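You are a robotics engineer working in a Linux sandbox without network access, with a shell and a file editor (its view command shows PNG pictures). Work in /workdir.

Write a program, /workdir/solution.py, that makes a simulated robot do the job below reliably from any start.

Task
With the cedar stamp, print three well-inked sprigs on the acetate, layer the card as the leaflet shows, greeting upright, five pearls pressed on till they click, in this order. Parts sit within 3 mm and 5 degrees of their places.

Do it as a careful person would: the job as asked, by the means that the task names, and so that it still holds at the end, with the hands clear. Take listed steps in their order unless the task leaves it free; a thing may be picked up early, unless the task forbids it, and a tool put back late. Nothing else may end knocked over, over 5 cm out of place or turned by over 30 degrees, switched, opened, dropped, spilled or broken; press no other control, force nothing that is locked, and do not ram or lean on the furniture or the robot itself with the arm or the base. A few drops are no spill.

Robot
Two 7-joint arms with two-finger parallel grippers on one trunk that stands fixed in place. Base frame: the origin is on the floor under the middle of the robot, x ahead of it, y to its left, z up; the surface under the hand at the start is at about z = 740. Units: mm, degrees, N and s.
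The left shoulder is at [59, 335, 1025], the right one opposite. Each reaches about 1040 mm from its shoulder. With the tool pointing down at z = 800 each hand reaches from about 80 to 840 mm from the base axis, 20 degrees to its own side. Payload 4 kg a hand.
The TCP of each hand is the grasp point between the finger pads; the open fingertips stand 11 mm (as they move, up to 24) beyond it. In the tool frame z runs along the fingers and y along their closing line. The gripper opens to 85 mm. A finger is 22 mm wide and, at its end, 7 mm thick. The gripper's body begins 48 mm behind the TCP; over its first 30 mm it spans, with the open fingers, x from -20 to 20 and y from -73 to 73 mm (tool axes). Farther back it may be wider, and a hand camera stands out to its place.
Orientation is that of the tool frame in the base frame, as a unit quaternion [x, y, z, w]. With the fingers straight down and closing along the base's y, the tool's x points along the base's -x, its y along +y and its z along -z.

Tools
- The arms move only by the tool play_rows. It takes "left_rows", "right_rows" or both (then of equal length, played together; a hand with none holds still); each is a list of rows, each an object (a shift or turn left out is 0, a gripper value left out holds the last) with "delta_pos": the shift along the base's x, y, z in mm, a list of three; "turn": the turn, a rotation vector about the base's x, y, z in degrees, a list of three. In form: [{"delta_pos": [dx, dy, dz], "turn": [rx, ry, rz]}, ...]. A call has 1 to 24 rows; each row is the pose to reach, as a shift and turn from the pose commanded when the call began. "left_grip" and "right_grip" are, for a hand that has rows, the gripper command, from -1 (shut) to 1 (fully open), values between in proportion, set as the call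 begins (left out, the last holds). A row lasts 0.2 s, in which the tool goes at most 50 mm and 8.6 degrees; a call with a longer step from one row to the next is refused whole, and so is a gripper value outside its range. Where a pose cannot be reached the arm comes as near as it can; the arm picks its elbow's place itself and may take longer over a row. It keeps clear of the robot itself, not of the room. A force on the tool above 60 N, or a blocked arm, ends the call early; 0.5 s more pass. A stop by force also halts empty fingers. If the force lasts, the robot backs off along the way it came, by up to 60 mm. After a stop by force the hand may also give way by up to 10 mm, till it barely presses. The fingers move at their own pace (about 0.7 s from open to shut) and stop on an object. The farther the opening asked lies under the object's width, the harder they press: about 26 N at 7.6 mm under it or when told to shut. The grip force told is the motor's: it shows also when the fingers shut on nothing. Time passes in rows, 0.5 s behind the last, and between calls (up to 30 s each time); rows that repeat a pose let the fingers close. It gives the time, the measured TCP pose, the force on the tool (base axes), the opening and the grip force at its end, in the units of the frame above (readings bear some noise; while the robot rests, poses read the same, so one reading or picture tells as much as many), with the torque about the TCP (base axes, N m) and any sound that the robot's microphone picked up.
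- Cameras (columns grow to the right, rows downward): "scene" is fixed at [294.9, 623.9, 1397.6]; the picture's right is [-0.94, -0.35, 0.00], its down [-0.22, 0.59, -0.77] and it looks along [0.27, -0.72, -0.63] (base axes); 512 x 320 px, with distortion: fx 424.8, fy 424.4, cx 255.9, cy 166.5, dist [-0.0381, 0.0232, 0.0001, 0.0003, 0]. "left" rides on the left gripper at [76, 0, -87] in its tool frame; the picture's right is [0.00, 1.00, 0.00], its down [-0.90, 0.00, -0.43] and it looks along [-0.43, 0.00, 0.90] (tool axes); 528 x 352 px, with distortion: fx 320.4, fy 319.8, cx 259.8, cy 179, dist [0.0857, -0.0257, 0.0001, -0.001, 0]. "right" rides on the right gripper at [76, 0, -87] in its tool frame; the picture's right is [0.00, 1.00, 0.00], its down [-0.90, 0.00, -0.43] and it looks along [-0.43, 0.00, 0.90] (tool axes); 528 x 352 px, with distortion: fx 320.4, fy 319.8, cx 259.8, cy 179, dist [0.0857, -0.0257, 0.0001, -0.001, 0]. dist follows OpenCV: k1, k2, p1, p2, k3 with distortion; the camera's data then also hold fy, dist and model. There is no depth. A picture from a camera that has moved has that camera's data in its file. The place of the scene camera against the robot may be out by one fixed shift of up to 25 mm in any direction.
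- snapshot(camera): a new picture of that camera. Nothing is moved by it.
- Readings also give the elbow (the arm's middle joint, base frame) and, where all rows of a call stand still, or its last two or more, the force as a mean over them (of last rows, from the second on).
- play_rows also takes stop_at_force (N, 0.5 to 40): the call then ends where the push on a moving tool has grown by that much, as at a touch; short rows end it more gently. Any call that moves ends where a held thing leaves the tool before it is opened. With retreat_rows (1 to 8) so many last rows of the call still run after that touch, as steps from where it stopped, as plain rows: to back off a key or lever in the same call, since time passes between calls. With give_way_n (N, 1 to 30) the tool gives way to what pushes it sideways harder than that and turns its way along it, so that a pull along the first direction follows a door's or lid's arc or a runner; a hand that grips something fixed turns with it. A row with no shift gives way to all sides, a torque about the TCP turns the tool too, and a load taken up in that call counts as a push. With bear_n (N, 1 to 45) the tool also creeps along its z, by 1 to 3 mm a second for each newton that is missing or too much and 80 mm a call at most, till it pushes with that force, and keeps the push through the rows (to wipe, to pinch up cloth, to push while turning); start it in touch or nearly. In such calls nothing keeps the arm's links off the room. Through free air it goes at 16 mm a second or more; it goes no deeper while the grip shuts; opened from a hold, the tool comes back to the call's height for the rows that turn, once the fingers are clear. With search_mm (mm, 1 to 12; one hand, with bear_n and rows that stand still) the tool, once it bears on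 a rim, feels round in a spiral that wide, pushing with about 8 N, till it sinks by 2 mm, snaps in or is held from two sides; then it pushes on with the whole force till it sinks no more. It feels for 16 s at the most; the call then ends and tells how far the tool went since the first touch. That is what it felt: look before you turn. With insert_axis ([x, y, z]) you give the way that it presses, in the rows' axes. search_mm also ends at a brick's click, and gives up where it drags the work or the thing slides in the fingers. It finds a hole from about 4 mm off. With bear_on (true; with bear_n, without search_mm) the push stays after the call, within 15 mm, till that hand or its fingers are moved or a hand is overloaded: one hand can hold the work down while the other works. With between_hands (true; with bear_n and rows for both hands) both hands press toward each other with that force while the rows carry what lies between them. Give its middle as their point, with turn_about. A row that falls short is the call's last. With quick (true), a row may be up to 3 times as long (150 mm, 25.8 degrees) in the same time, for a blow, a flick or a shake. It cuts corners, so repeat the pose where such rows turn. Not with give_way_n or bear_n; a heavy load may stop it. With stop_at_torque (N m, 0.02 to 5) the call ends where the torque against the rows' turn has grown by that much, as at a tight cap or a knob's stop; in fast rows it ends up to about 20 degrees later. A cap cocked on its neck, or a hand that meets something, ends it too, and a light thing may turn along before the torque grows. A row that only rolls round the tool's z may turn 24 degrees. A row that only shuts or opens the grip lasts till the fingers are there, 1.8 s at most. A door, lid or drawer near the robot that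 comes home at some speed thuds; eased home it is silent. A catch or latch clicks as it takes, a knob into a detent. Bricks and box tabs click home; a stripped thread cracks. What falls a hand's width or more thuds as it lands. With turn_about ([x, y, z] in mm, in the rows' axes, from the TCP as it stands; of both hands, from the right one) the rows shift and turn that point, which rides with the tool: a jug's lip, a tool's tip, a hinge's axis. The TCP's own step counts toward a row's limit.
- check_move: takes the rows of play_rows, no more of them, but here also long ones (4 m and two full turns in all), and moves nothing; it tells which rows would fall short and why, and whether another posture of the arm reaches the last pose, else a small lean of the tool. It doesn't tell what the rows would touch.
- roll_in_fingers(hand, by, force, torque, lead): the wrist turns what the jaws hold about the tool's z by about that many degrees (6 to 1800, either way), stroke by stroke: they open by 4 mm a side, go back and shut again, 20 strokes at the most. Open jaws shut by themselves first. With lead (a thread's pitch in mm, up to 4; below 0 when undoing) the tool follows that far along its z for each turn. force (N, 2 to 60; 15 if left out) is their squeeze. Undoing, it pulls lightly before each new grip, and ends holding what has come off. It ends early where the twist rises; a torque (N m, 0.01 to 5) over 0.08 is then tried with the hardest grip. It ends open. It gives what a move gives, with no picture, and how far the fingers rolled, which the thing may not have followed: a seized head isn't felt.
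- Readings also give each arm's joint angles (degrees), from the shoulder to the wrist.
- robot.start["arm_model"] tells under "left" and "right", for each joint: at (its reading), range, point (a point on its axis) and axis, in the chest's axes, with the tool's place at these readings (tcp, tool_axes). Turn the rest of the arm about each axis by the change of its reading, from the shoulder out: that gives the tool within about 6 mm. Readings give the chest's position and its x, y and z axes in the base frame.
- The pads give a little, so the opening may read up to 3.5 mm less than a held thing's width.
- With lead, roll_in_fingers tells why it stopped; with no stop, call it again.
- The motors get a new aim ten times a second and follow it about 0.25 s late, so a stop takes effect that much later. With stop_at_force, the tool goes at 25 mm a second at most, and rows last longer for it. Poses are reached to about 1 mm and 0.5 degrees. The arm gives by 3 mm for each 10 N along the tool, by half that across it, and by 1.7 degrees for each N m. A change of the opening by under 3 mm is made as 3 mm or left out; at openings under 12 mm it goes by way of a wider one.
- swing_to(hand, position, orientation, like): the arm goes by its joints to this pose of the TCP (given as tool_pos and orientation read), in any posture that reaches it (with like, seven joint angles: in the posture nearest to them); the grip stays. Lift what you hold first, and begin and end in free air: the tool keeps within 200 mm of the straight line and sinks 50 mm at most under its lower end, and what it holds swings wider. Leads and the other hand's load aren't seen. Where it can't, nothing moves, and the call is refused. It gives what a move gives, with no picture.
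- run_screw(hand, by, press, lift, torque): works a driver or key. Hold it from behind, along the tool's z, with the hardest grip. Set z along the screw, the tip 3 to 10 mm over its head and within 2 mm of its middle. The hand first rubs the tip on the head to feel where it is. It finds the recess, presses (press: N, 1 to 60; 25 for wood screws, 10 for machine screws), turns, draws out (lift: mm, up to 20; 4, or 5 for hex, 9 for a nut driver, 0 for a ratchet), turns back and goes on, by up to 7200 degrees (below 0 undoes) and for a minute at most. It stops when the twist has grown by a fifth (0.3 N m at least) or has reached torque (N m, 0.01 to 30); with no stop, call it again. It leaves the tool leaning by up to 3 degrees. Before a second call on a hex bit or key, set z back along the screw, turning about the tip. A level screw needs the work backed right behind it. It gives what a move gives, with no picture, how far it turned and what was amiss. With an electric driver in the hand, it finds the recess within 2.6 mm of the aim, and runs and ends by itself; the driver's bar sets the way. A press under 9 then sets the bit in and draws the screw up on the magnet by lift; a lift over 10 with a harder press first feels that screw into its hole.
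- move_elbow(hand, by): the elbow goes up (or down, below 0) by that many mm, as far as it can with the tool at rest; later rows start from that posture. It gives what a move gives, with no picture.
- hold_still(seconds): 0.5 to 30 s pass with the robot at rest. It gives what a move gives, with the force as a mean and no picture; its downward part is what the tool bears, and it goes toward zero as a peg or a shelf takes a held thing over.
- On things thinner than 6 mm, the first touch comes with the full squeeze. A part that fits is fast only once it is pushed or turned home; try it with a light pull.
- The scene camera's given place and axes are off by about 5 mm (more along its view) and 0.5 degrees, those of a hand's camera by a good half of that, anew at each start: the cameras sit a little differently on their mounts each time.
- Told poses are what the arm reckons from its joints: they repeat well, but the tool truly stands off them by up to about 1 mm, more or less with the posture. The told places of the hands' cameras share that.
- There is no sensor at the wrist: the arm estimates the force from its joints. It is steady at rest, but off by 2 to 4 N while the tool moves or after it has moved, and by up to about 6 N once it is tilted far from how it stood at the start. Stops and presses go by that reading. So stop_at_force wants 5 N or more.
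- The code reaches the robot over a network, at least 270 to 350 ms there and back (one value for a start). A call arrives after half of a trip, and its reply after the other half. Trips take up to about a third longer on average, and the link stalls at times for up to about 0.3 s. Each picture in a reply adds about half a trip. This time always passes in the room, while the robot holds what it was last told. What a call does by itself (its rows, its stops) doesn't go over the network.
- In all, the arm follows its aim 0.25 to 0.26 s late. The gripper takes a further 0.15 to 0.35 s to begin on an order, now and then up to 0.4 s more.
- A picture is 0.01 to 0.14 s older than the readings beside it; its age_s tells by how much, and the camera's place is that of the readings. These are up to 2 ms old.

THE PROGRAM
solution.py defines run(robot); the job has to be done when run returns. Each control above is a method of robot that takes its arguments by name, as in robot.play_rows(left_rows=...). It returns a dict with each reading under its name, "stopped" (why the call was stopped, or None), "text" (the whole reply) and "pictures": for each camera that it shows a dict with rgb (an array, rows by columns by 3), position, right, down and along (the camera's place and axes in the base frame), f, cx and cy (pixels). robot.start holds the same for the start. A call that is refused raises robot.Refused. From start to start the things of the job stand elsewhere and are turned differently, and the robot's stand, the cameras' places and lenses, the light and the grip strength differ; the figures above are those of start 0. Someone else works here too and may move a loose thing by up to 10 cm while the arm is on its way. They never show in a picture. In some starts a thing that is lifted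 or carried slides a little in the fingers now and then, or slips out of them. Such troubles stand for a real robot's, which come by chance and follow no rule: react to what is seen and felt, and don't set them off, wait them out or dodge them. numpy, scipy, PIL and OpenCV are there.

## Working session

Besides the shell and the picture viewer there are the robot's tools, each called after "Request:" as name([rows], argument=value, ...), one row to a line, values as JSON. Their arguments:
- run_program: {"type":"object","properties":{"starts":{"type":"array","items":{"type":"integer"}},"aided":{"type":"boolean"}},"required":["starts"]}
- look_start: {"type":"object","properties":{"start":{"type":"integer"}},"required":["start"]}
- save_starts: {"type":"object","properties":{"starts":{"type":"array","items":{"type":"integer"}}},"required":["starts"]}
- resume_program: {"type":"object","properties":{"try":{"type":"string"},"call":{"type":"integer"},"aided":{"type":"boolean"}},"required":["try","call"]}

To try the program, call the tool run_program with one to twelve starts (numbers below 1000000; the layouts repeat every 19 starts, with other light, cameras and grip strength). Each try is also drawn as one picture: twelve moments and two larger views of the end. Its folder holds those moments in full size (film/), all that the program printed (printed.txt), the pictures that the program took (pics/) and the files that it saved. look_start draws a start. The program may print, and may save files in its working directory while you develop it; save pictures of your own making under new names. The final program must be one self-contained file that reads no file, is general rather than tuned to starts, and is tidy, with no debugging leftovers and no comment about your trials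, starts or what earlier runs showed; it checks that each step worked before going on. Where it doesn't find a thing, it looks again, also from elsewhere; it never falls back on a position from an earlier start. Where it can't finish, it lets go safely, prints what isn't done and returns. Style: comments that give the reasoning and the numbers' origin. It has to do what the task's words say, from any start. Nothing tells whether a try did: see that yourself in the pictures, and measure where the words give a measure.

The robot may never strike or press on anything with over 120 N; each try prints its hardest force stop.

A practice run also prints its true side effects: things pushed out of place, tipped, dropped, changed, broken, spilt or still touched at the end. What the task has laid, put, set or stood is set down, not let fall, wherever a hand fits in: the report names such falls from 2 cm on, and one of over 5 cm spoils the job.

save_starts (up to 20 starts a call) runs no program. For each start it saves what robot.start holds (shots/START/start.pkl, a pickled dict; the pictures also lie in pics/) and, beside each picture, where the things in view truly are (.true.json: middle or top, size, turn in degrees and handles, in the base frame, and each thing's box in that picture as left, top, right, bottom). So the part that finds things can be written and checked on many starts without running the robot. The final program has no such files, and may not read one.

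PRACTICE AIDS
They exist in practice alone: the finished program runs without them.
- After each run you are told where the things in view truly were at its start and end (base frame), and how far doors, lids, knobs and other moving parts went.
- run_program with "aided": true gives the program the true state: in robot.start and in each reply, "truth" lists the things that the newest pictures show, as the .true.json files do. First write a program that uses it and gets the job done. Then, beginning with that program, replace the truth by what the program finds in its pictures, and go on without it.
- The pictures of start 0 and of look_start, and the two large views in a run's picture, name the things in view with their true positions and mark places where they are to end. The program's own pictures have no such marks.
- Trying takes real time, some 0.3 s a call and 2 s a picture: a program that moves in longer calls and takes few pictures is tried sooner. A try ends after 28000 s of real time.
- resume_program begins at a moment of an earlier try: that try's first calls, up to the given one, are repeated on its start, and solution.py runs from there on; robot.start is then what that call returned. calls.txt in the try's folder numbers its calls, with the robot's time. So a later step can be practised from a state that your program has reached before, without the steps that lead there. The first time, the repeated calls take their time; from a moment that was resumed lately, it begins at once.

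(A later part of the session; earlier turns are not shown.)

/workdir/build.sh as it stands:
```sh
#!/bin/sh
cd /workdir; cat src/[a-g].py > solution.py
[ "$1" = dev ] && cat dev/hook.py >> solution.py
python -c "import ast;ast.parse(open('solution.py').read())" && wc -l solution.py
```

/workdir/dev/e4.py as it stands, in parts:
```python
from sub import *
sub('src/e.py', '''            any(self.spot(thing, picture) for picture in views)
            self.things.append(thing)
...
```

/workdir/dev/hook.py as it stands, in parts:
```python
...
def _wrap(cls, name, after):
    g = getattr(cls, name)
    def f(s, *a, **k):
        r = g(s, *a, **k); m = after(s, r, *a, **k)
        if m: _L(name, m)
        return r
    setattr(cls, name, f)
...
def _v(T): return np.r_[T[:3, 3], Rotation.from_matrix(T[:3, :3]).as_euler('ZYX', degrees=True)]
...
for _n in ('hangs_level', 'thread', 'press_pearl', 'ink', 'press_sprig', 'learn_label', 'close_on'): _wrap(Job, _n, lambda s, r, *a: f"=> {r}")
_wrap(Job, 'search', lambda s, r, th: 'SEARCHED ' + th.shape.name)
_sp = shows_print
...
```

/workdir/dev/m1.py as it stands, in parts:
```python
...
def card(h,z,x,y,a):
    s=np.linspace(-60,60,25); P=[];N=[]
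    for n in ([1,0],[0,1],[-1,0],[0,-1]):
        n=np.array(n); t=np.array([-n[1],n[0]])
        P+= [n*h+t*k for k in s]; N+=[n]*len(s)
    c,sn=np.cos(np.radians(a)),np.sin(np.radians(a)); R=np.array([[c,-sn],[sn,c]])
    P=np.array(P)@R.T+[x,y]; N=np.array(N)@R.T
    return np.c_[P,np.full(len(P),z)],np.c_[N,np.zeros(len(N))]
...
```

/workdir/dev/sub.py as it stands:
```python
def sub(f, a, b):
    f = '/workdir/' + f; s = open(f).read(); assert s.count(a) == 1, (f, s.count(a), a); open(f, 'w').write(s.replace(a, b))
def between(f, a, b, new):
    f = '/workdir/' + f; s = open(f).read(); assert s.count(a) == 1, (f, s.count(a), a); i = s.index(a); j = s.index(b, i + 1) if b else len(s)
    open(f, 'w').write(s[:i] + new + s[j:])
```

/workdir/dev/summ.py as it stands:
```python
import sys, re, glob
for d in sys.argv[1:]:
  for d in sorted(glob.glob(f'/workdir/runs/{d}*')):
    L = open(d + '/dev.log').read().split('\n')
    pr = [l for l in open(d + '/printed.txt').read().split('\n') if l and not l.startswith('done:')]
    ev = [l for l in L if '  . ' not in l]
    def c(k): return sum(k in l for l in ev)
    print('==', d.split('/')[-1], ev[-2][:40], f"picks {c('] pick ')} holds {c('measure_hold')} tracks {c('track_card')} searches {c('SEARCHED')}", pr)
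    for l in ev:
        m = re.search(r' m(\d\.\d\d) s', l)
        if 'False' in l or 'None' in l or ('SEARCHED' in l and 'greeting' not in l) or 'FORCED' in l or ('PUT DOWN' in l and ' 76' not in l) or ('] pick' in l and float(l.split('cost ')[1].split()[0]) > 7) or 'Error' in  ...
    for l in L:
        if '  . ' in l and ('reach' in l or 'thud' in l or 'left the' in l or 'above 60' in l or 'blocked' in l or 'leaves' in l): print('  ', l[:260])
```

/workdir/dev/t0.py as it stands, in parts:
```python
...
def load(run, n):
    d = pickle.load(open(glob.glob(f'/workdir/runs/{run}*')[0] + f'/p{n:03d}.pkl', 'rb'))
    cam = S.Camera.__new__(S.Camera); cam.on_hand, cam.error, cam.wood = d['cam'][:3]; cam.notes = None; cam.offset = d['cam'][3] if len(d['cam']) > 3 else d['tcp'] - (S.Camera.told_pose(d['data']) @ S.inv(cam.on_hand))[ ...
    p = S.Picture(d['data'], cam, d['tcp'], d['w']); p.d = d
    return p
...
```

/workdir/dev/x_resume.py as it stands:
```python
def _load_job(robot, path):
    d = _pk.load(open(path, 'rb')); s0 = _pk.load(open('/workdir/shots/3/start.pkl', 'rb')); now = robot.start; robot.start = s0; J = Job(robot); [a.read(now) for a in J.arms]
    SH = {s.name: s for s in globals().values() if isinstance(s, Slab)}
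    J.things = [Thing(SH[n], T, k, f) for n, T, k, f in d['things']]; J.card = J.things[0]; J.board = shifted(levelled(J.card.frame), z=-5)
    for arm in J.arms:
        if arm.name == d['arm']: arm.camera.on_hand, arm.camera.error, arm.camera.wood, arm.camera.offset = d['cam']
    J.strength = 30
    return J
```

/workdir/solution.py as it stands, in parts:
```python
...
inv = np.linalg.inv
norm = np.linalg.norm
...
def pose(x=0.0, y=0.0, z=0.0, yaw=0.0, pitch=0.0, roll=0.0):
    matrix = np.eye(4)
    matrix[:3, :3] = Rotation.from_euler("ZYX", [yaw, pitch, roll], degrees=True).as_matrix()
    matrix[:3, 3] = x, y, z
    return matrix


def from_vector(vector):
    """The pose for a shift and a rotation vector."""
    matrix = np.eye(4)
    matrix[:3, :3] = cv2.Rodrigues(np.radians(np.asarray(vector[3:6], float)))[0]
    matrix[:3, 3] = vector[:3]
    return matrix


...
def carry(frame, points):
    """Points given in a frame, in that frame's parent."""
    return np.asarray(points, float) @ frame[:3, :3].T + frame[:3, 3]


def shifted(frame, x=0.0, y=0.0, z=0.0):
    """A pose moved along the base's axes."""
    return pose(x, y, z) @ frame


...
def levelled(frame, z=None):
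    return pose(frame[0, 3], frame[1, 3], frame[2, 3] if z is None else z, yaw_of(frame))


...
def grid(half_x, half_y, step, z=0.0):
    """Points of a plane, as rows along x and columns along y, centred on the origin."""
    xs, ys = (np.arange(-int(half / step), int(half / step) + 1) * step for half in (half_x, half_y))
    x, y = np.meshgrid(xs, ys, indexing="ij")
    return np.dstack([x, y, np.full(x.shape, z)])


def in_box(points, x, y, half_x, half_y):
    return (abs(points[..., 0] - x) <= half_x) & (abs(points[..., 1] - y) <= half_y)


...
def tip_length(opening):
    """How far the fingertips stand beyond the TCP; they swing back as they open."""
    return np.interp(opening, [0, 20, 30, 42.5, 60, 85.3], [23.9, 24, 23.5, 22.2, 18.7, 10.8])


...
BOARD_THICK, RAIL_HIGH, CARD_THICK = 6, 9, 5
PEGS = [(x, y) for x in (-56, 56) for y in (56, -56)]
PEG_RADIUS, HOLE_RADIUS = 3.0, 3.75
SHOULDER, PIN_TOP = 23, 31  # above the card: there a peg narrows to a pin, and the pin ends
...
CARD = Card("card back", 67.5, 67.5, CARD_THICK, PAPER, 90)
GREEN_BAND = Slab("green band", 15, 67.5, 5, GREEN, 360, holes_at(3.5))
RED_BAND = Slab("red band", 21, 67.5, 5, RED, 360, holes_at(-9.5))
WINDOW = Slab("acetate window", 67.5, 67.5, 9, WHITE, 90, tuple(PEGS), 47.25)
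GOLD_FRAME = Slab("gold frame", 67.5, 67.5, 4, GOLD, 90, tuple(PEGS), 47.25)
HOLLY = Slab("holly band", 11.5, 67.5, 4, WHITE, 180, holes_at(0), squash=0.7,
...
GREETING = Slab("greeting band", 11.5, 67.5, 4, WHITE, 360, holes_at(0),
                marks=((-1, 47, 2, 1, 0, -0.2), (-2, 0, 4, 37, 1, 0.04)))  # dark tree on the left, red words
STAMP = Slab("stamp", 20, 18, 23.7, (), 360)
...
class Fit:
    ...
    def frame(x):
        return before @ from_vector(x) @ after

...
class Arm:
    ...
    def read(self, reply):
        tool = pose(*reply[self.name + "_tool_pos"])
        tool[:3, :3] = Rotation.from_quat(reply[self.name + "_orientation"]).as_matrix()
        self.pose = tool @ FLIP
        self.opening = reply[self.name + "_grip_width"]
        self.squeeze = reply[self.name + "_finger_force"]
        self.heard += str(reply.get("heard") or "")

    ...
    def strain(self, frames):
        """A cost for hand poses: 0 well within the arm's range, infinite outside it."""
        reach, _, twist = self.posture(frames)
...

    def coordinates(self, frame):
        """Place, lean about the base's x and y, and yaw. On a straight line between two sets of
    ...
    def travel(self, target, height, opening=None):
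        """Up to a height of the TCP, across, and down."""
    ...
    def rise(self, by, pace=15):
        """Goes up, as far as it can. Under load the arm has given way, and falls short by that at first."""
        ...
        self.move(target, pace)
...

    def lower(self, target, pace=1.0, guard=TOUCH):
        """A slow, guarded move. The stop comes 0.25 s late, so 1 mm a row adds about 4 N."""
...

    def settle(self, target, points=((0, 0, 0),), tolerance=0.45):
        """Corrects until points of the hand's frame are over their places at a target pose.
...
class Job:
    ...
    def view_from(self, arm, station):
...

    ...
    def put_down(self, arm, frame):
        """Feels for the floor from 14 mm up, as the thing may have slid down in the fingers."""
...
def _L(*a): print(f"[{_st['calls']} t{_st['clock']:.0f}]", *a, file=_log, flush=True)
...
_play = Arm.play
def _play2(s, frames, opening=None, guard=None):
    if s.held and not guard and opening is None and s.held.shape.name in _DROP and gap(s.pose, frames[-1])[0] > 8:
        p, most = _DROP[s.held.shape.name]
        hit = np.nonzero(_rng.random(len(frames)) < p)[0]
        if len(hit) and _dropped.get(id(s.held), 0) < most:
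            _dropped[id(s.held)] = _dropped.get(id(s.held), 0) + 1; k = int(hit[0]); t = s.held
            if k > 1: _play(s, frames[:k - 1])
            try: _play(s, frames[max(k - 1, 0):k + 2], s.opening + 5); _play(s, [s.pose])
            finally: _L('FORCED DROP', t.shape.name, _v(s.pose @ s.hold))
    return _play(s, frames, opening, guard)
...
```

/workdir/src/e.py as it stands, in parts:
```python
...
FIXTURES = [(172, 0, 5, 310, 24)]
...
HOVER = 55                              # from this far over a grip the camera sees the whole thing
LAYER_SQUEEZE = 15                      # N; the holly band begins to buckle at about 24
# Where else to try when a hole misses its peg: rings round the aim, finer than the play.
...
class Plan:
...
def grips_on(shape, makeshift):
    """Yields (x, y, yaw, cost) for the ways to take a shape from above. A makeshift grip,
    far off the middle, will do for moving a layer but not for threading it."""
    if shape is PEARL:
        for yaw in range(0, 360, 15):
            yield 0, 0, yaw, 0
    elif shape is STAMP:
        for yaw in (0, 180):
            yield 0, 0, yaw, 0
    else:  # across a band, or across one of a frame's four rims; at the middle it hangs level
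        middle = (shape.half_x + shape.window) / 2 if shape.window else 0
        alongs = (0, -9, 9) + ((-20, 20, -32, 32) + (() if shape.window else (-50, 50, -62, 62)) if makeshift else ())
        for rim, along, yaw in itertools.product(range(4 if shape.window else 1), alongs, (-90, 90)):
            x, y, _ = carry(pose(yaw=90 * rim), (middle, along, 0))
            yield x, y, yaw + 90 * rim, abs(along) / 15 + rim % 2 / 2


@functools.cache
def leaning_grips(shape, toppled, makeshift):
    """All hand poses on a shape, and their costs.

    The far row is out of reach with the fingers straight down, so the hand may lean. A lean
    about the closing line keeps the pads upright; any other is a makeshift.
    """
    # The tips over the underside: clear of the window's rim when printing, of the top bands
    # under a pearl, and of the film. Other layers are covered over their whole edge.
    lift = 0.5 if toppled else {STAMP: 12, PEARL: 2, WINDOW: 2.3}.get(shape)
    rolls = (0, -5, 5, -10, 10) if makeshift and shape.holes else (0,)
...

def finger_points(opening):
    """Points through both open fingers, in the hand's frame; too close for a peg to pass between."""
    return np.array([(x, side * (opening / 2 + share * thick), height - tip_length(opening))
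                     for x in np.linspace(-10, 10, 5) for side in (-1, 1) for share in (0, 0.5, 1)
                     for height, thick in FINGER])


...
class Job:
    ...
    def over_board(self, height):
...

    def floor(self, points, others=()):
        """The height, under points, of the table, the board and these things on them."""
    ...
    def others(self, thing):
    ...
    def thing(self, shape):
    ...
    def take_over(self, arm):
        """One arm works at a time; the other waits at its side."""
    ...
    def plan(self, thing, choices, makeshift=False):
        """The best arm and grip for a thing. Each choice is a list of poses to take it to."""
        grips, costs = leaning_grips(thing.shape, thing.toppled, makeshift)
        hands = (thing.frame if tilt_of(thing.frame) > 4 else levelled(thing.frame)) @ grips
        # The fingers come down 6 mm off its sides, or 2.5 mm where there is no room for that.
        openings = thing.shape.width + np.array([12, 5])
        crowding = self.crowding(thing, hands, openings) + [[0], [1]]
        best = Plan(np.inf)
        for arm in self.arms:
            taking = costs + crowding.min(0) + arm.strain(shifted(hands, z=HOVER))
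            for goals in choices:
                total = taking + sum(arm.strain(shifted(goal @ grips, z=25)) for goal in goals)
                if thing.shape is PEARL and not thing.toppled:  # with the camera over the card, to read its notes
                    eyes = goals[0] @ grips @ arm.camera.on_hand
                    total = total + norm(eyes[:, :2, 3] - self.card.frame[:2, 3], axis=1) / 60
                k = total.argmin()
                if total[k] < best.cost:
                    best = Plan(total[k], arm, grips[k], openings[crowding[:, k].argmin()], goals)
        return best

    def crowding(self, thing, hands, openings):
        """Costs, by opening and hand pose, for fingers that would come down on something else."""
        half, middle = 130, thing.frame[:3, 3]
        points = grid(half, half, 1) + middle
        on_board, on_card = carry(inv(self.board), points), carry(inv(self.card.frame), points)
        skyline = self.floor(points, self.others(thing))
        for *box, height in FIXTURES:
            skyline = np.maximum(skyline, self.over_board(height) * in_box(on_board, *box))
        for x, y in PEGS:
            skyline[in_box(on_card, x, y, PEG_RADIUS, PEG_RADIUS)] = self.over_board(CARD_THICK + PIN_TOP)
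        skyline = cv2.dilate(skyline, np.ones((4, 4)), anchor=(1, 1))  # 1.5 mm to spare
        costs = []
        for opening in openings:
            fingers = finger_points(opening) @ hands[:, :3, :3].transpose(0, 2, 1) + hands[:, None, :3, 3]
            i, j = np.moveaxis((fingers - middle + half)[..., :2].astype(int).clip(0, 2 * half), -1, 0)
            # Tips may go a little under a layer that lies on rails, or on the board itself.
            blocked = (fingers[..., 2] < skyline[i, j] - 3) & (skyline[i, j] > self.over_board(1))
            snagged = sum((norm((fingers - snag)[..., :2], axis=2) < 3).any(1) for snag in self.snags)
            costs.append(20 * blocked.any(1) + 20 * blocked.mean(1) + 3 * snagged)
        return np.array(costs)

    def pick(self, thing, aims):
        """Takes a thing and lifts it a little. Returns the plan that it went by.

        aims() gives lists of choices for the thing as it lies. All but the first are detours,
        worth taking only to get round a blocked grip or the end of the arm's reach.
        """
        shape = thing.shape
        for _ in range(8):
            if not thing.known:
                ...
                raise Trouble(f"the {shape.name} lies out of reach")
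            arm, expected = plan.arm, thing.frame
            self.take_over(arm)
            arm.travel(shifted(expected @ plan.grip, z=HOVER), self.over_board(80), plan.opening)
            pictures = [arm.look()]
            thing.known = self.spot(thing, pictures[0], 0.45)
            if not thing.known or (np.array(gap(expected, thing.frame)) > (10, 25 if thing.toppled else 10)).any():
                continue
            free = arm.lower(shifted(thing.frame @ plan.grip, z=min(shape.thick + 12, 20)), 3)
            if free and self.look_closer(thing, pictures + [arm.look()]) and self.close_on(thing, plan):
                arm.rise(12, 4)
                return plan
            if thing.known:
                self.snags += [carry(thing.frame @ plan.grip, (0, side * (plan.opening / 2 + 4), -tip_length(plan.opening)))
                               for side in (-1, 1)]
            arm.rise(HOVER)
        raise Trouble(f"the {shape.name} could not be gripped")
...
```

```bash
cd /workdir && cut -c1-230 runs/034*/dev.log
```

```text
[1 t564]   . l 12 {'left_grip': -1.0} [528.8, 59.6, 820.1] F [-0.1, -1.2, -1.3] w 0.0 34.5 J7 -27.8 
[2 t565]   . l 1 {'left_grip': -1.0} [529.5, 59.1, 812.7] F [1.4, -0.5, -1.0] w 0.0 34.1 J7 -27.6 
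[3 t570]   . l 22 {'stop_at_force': 6} [529.4, 59.0, 779.7] F [2.2, -0.6, -0.5] w 0.0 34.4 J7 -27.5 
[4 t572]   . l 9 {'stop_at_force': 6} [528.5, 58.8, 774.1] F [2.6, -0.6, 1.2] w 0.0 34.4 J7 -27.3 ["stopped in row 8 (left hand): the force on the tool changed by as much as was asked; the commanded pose now lies on the row's line
[5 t575]   . l 8 {'bear_n': 4} [529.7, 86.9, 773.7] F [4.3, -4.7, 4.0] w 0.0 32.9 J7 -24.5 
[6 t576]   . l 4  [529.3, 89.1, 830.4] F [2.0, -0.1, -2.9] w 0.0 34.4 J7 -24.8 
[7 t577]   . l 1  [528.8, 86.9, 834.1] F [1.7, 0.7, -2.4] w 0.0 34.7 J7 -25.1 
[8 t579]   . l 1 {'left_grip': 0.41176470588235303} [529.8, 87.0, 833.5] F [1.6, -0.2, -2.0] w 60.5 0.0 J7 -24.7 
[9 t579] look 1 left
[9 t579] spot greeting band True [529.2   58.95 749.72   0.12  -1.28   0.1 ] m1.00 s1.00 TRUE [529.0, 59.0, 748.0] y0.0 t0 z[746.0, 750.0]
[10 t581]   . l 1 {'left_grip': -1.0} [528.6, 58.8, 820.6] F [2.7, 1.7, -0.9] w 0.0 34.4 J7 -28.2 
[11 t582]   . l 1 {'left_grip': -1.0} [529.5, 58.7, 813.4] F [2.5, 0.5, 0.3] w 0.0 34.5 J7 -27.4 
[12 t587]   . l 22 {'stop_at_force': 6} [529.0, 59.6, 781.0] F [3.2, -2.0, 0.5] w 0.0 34.2 J7 -27.2 
[13 t590]   . l 9 {'stop_at_force': 6} [529.2, 59.8, 773.9] F [2.3, -1.4, 0.3] w 0.0 33.7 J7 -27.6 ["stopped in row 9 (left hand): the force on the tool changed by as much as was asked; the commanded pose now lies on the row's lin
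[14 t592]   . l 8 {'bear_n': 7} [531.9, 32.2, 773.8] F [0.6, 7.7, 10.0] w 0.0 33.2 J7 -30.2 
[15 t594]   . l 4  [529.9, 28.8, 828.7] F [2.2, 1.8, -3.8] w 0.0 34.4 J7 -30.7 
[16 t595]   . l 1  [531.8, 32.5, 833.4] F [0.8, -0.7, -4.6] w 0.0 34.7 J7 -30.3 
[17 t597]   . l 1 {'left_grip': 0.41176470588235303} [531.5, 32.7, 833.1] F [1.4, -1.4, -2.6] w 60.8 0.1 J7 -30.1 
[18 t597] look 2 left
[18 t597] spot greeting band True [528.97  59.17 750.     0.5   -1.34  -0.38] m1.00 s1.00 TRUE [529.0, 59.0, 748.0] y0.0 t0 z[746.0, 750.0]
[19 t599]   . l 1 {'left_grip': -1.0} [528.8, 59.1, 819.9] F [0.8, -1.4, -1.3] w 0.0 34.5 J7 -28.3 
[20 t600]   . l 1 {'left_grip': -1.0} [529.1, 59.0, 814.6] F [0.5, -0.4, -1.2] w 0.0 34.5 J7 -28.0 
[21 t605]   . l 22 {'stop_at_force': 6} [529.5, 59.0, 782.1] F [0.4, -0.4, 0.6] w 0.0 34.5 J7 -27.8 
[22 t608]   . l 10 {'stop_at_force': 6} [528.7, 59.1, 773.8] F [1.9, -0.2, 1.9] w 0.0 32.7 J7 -28.2 ["stopped in row 9 (left hand): the force on the tool changed by as much as was asked; the commanded pose now lies on the row's li
[23 t609]   . l 2 {'bear_n': 7} [525.2, 58.9, 773.9] F [4.3, 0.5, 3.5] w 0.0 32.8 J7 -28.5 
[24 t611]   . l 4  [523.2, 59.1, 830.3] F [0.9, 0.5, -1.7] w 0.0 34.3 J7 -28.8 
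[25 t612]   . l 1  [524.8, 58.6, 834.0] F [1.4, 0.4, -2.1] w 0.0 34.5 J7 -28.8 
[26 t614]   . l 1 {'left_grip': 0.41176470588235303} [524.8, 58.9, 834.6] F [1.6, -1.0, -1.8] w 60.5 0.1 J7 -28.7 
[27 t614] look 3 left
[27 t614] spot greeting band True [529.11  58.82 749.77   0.2   -1.04  -0.11] m1.00 s1.00 TRUE [529.0, 59.0, 748.0] y0.0 t0 z[746.0, 750.0]
[28 t616]   . l 1 {'left_grip': -1.0} [529.1, 58.4, 819.4] F [0.8, -0.7, -1.2] w 0.0 30.5 J7 -27.7 
[29 t617]   . l 1 {'left_grip': -1.0} [528.9, 59.4, 813.8] F [2.7, -2.1, -0.6] w 0.0 30.5 J7 -28.0 
[30 t622]   . l 22 {'stop_at_force': 6} [529.6, 58.4, 781.1] F [1.2, -1.0, 0.5] w 0.0 31.0 J7 -27.9 
[31 t625]   . l 9 {'stop_at_force': 6} [529.2, 59.0, 773.8] F [1.2, -1.8, 1.4] w 0.0 32.8 J7 -27.4 ["stopped in row 9 (left hand): the force on the tool changed by as much as was asked; the commanded pose now lies on the row's lin
[32 t627]   . l 8 {'bear_n': 10} [530.7, 83.2, 773.7] F [1.3, -7.7, 10.6] w 0.0 32.8 J7 -24.6 
[33 t629]   . l 4  [529.0, 89.3, 826.4] F [0.9, 0.6, -1.8] w 0.0 31.0 J7 -25.0 
[34 t630]   . l 1  [530.9, 82.7, 834.0] F [2.2, 1.0, -2.2] w 0.0 30.8 J7 -25.1 
[35 t632]   . l 1 {'left_grip': 0.41176470588235303} [531.2, 83.1, 833.8] F [2.3, 0.6, -2.1] w 60.8 0.0 J7 -25.1 
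[36 t632] look 4 left
[36 t632] spot greeting band True [528.84  58.97 749.68   0.2   -0.73  -0.1 ] m1.00 s1.00 TRUE [529.0, 59.0, 748.0] y0.0 t0 z[746.0, 750.0]
[36 t632] END cpu 1.153613177
```

```bash
cd /workdir/dev && cat > e5.py <<'EOF'
from sub import *
between('src/e.py', '    def crowding(self', '    def pick(self', '''    def skyline(self, thing):
        """Returns a function that gives the height of all but this thing under points near it."""
        half, middle = 180, thing.frame[:3, 3]
        points = grid(half, half, 1) + middle
        on_board, on_card = carry(inv(self.board), points), carry(inv(self.card.frame), points)
        heights = self.floor(points, self.others(thing))
        for *box, height in FIXTURES:
            heights = np.maximum(heights, self.over_board(height) * in_box(on_board, *box))
        for x, y in PEGS:
            heights[in_box(on_card, x, y, PEG_RADIUS, PEG_RADIUS)] = self.over_board(CARD_THICK + PIN_TOP)
        heights = cv2.dilate(heights, np.ones((4, 4)), anchor=(1, 1))  # 1.5 mm to spare
        return lambda at: heights[tuple(np.moveaxis((at - middle + half)[..., :2].astype(int).clip(0, 2 * half), -1, 0))]

    def crowding(self, skyline, hands, opening):
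        """Costs, by hand pose, for fingers that would come down on something else."""
        fingers = finger_points(opening) @ hands[:, :3, :3].transpose(0, 2, 1) + hands[:, None, :3, 3]
        under = skyline(fingers)
        # Tips may go a little under a layer that lies on rails, or on the board itself.
        blocked = (fingers[..., 2] < under - 3) & (under > self.over_board(1))
        snagged = sum((norm((fingers - snag)[..., :2], axis=2) < 3).any(1) for snag in self.snags)
        return BLOCKED * (blocked.any(1) + blocked.mean(1)) + 3 * snagged

    def push_clear(self, thing):
        """Pushes a hemmed-in layer by one edge, with shut fingers, to where they fit round it.
        Returns False if it has no free way."""
        shape, skyline = thing.shape, self.skyline(thing)
        sole = carry(thing.frame, grid(shape.half_x - 3, shape.half_y - 3, 3, -shape.thick))
        support = skyline(sole).max()
        if abs(sole[..., 2] - support).max() > 5:  # it leans, or hangs on a peg
            return False
        origin, best = levelled(thing.frame, support + shape.thick), Plan(BLOCKED)
        pushers, costs = pushing_poses()
        for side, length in itertools.product(range(4), (25, 55, 85)):
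            foot = origin @ pose(yaw=90 * side) @ pose(-(shape.half_x, shape.half_y)[side % 2] - 6, 0, -shape.thick)
            steps = [pose(*(step * foot[:3, 0])) for step in range(0, length + 6, 5)]
            thing.frame = goal = steps[-2] @ origin
            if max(skyline(carry(step, sole)).max() for step in steps) > support or self.floor(goal[:3, 3]) < self.over_board(0):
                continue
            pushing = (costs + self.plan(thing, [[goal]], True).cost + length / 40
                       + np.max([self.crowding(skyline, step @ foot @ pushers, 0) for step in steps], 0))
            for arm in self.arms:
                total = pushing + arm.strain(shifted(foot @ pushers, z=HOVER)) + arm.strain(steps[-1] @ foot @ pushers)
                if total.min() < best.cost:
                    start = foot @ pushers[total.argmin()]
                    best = Plan(total.min(), arm, goals=[start, steps[-1] @ start, goal])
        thing.frame = origin
        if best.arm:
            arm, (start, end, thing.frame) = best.arm, best.goals
            self.take_over(arm)
            arm.travel(shifted(start, z=30), self.over_board(80), 0)
            arm.lower(start, 1.5)
            arm.settle(start, tolerance=1.5)
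            arm.lower(end, 3, 12)
            arm.rise(HOVER)
        return bool(best.arm)

''')
sub('src/e.py', '''        openings = thing.shape.width + np.array([12, 5])
        crowding = self.crowding(thing, hands, openings) + [[0], [1]]
''', '''        openings, skyline = thing.shape.width + np.array([12, 5]), self.skyline(thing)
        crowding = np.array([self.crowding(skyline, hands, opening) + rank for rank, opening in enumerate(openings)])
''')
sub('src/e.py', '''            free = arm.lower(shifted(thing.frame @ plan.grip''', '''            if plan.cost >= BLOCKED and shape.holes and self.push_clear(thing):
                continue
            free = arm.lower(shifted(thing.frame @ plan.grip''')
sub('src/e.py', '''def finger_points(opening):''', '''@functools.cache
def pushing_poses():
    """Hand poses, and their costs, that put the shut fingers' leading corner 1.2 mm over the
    origin, to push along x. The hand leans forwards only, so that this corner is the lowest."""
    ways = list(itertools.product((0, -4, 4), range(0, 25, 4), (0, 180)))
    return (np.array([pose(0, y, 1.2, 0, lean) @ pose(-9, 0, tip_length(0), yaw) for y, lean, yaw in ways]),
            np.array([abs(y) / 4 + lean / 8 for y, lean, _ in ways]))


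def finger_points(opening):''')
sub('src/e.py', '''LAYER_SQUEEZE = 15 ''', '''BLOCKED = 20                            # a plan's cost for a finger that has no room; more than all else
LAYER_SQUEEZE = 15 ''')
sub('src/e.py', '''        for yaw in range(0, 360, 15):
            yield 0, 0, yaw, 0
''', '''        for aside, yaw in itertools.product((0, -4, 4) if makeshift else (0,), range(0, 360, 15)):
            x, y, _ = carry(pose(yaw=yaw), (aside, 0, 0))  # the pads are wider than it, which tells beside a wall
            yield x, y, yaw, abs(aside) / 2
''')
EOF
python e5.py && cd .. && python - <<'EOF'
s=open('dev/hook.py').read()
s=s.replace("_wrap(Job, 'search',", """_wrap(Job, 'push_clear', lambda s, r, th: f'PUSH {r} {_v(th.frame)}')
_SH = {s.name: s for s in list(globals().values()) if isinstance(s, Slab)}
class _P(_pk.Pickler):
    def persistent_id(s, o): return o.name if isinstance(o, Slab) and _SH.get(o.name) is o else 'robot' if isinstance(o, _R) else 'refused' if isinstance(o, type) and issubclass(o, Exception) else ('class', o.__name__) if isinstance(o, type) and globals().get(o.__name__) is o and o.__module__ == Job.__module__ else None
_srch = Job.search
def _search2(s, th):
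    if th.fallen: _P(open(f"job{_st['calls']:04d}.pkl", 'wb')).dump(s)
    return _srch(s, th)
Job.search = _search2
def _resume(robot, path):
    class U(_pk.Unpickler):
        def persistent_load(s, k): return robot if k == 'robot' else robot.Refused if k == 'refused' else globals()[k[1]] if isinstance(k, tuple) else _SH[k]
    J = _st['job'] = U(open(path, 'rb')).load(); [a.read(robot.start) for a in J.arms]
    return J
_wrap(Job, 'search',""")
open('dev/hook.py','w').write(s)
EOF
sed -i "s/or 'FORCED' in l/or 'FORCED' in l or 'PUSH' in l/" dev/summ.py
./build.sh dev; cat dev/x_resume.py >> solution.py; cat >> solution.py <<'EOF'
def _run(robot):
    J = _load_job(robot, '/workdir/runs/032_start22/p064.pkl'); th = J.thing(GREETING)
    J.pick(th, lambda: [[[J.card.frame @ pose(-56, 0, 22)]], [[pose(540, 260, 750)]]])
EOF
```

```text
1726 solution.py
```

Request:
resume_program(try="032_start22", call=322, aided=true)

```text
start 22: the program ran to its end; ended at 601 s after 20 calls; force stops 0; side effects: kc banner is still touched; picture: runs/035_start22/film.png
truly, at the start (base frame, mm): cedar stamp middle [670.0, 315.0, 758.0], turned -90.0 degrees; framed acetate window middle [540.0, 260.0, 750.0], turned -90.0 degrees; red ribbon band middle [660.0, -140.0, 757.0], turned -90.0 degrees; green spacer band middle [738.0, -140.0, 757.0], turned -90.0 degrees; gold card frame middle [540.0, -140.0, 757.0], turned -90.0 degrees; cream greeting band middle [495.0, 60.0, 757.0], turned -90.0 degrees; white holly band middle [742.0, 60.0, 761.0], turned -90.0 degrees; large red pearl middle [740.0, 190.0, 754.0], turned -90.0 degrees; large red pearl middle [675.0, 190.0, 754.0], turned -90.0 degrees; large red pearl middle [740.0, 248.0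, 754.0], turned -90.0 degrees; large red pearl middle [675.0, 248.0, 754.0], turned -90.0 degrees; large red pearl middle [740.0, 306.0, 754.0], turned -90.0 degrees; green ink pad middle [565.0, 440.0, 748.0], turned -90.0 degrees; music paper card back middle [620.0, 60.0, 764.0], turned -90.0 degrees; card project board middle [620.0, 60.0, 755.0], turned -90.0 degrees
truly, at the end (base frame, mm): cedar stamp middle [670.0, 315.0, 758.0], turned -90.0 degrees; framed acetate window middle [619.0, 59.0, 760.0], turned -90.0 degrees; red ribbon band middle [573.0, 59.0, 753.0], turned -90.0 degrees; green spacer band middle [672.0, 58.0, 753.0], turned -90.0 degrees; gold card frame middle [619.0, 59.0, 767.0], turned -90.0 degrees; cream greeting band middle [529.0, 146.0, 761.0], turned -90.0 degrees; white holly band middle [676.0, 59.0, 775.0], turned -90.0 degrees; large red pearl middle [740.0, 190.0, 754.0], turned -90.0 degrees; large red pearl middle [675.0, 190.0, 754.0], turned -90.0 degrees; large red pearl middle [740.0, 248.0, 754.0], turned -90.0 degrees; large red pearl middle [675.0, 248.0, 754.0], turned -90.0 degrees; large red pearl middle [740.0, 306.0, 754.0], turned -90.0 degrees; music paper card back middle [619.0, 59.0, 764.0], turned -90.0 degrees; card project board middle [620.0, 60.0, 755.0], turned -90.0 degrees; red napkin middle [564.0, -395.0, 757.0], its own corners [[630.0, -297.0, 745.0], [587.0, -364.0, 740.0], [488.0, -490.0, 741.0], [609.0, -383.0, 778.0]], 28% lying open; green ink pad middle [560.0, 440.0, 748.0], turned -90.0 degrees
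```

```bash
cd /workdir && cut -c1-200 runs/035*/dev.log
```

```text
[1 t562]   . l 1  [529.3, 59.1, 825.9] F [1.3, 0.1, -1.7] w 28.0 0.0 J7 45.8 
[2 t563]   . l 1 {'left_grip': -0.3411764705882353} [529.2, 59.2, 825.6] F [0.7, 0.5, -1.5] w 28.0 0.0 J7 45.9 
[3 t564]   . l 1 {'left_grip': -0.3411764705882353} [529.0, 59.0, 823.2] F [0.1, -0.5, -0.5] w 28.0 0.2 J7 45.7 
[4 t564] look 1 left
[4 t564] spot greeting band True [528.87  58.99 749.57   0.15  -0.03   0.21] m1.00 s1.00 TRUE [529.0, 59.0, 748.0] y0.0 t0 z[746.0, 750.0]
[5 t566]   . l 1  [528.8, 59.3, 825.6] F [0.1, -0.7, -2.0] w 28.0 0.0 J7 45.8 
[6 t568]   . l 3 {'left_grip': -1.0} [528.9, -24.0, 826.1] F [1.6, 1.6, 0.4] w 0.0 34.8 J7 41.3 
[7 t569]   . l 1 {'left_grip': -1.0} [528.7, -23.2, 801.8] F [1.7, 0.2, -2.2] w 0.0 34.8 J7 40.6 
[8 t574]   . l 21 {'stop_at_force': 6} [529.7, -23.2, 770.0] F [0.6, -0.6, 0.2] w 0.0 34.7 J7 40.5 
[9 t579]   . l 22 {'stop_at_force': 12} [529.3, 42.8, 770.9] F [2.5, -2.1, -0.8] w 0.0 34.4 J7 43.7 
[10 t581]   . l 8 {'stop_at_force': 12} [529.1, 65.4, 770.5] F [3.0, -1.7, -0.9] w 0.0 34.7 J7 45.1 
[11 t583]   . l 4  [528.9, 65.9, 825.9] F [1.5, -2.9, -4.3] w 0.0 34.7 J7 46.5 
[11 t583] push_clear PUSH True [528.65 143.99 749.84   0.15   0.     0.  ]
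[12 t588]   . l 22 {'left_grip': -0.17647058823529416} [528.5, 136.9, 826.2] F [1.9, -0.3, -1.8] w 34.7 0.0 J7 -81.0 
[13 t590]   . l 2 {'left_grip': -0.17647058823529416} [528.9, 145.1, 825.2] F [2.4, -1.0, -1.3] w 34.7 0.1 J7 -92.3 
[14 t590] look 2 left
[14 t590] spot greeting band True [529.27 145.01 749.08   0.22  -0.14  -0.57] m1.00 s1.00 TRUE [529.0, 145.0, 748.0] y0.0 t0 z[746.0, 750.0]
[15 t594]   . l 14 {'stop_at_force': 6} [528.5, 144.7, 784.1] F [1.7, 0.6, 1.2] w 34.7 0.1 J7 -90.4 
[16 t594] look 3 left
[16 t594] look_closer greeting band True [529.32 145.   749.53   0.22   0.     0.  ] m1.00 s1.00 TRUE [529.0, 145.0, 748.0] y0.0 t0 z[746.0, 750.0]
[17 t596]   . l 2 {'stop_at_force': 6} [529.9, 145.0, 780.8] F [1.2, -1.2, 0.4] w 34.7 0.0 J7 -90.5 
[18 t598]   . l 8 {'stop_at_force': 6} [528.9, 145.0, 770.4] F [1.0, -1.6, 0.5] w 34.7 0.0 J7 -90.1 
[19 t600]   . l 1 {'left_grip': -0.5882352941176471} [528.9, 144.9, 770.3] F [-0.1, -2.0, -0.6] w 22.7 21.3 J7 -90.6 
[19 t600] close_on => True
[20 t601]   . l 3  [529.4, 145.3, 782.5] F [1.5, -0.8, -3.4] w 22.7 21.5 J7 -91.0 
[20 t601] pick greeting band left cost 0.0 open 35.0 hold [  0.02   0.42 -20.77  89.82   0.    -0.32] sq 21.5 goal [563.35  58.93 772.85  -0.07]
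[20 t601] END cpu 2.057334291
```

```bash
cd /workdir && cat > dev/x_carry.py <<'EOF'
_ONCE = {}; _WHAT = {'green band': 1, 'red band': 1, 'acetate window': 1, 'gold frame': 1, 'holly band': 1, 'greeting band': 1}
_move = Arm.move
def _move2(s, target, pace=35, opening=None, guard=None):
    t = s.held
    if t and not guard and norm((target - s.pose)[:2, 3]) > 30 and _ONCE.get(id(t), 0) < _WHAT.get(t.shape.name, 0):
        _ONCE[id(t)] = _ONCE.get(id(t), 0) + 1; f = _rng.uniform(0.15, 0.95)
        a = s.coordinates(s.pose); st = a + f * (s.coordinates(target) - a)
        _move(s, from_vector([*st[:5], 0]) @ pose(yaw=st[5]), pace)
        _L('FORCED DROP', t.shape.name, f'{f:.2f}', _v(s.pose @ s.hold))
        try: _play(s, [s.pose], s.opening + 8); _play(s, [s.pose])
        except Dropped: _move(s, shifted(target, z=3)); raise
    return _move(s, target, pace, opening, guard)
Arm.move = _move2
def _nostamp(s):
    st = s.thing(STAMP); s.put_down(s.pick(st, lambda: [[[st.frame]]]).arm, st.home)
Job.print_sprigs = _nostamp
_set_pearls = Job.set_pearls
Job.set_pearls = lambda s, h: s.view_from(s.arms[1], s.board @ pose(z=170, yaw=-90))
EOF
./build.sh dev; cat dev/x_carry.py >> solution.py
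```

```text
1726 solution.py
```

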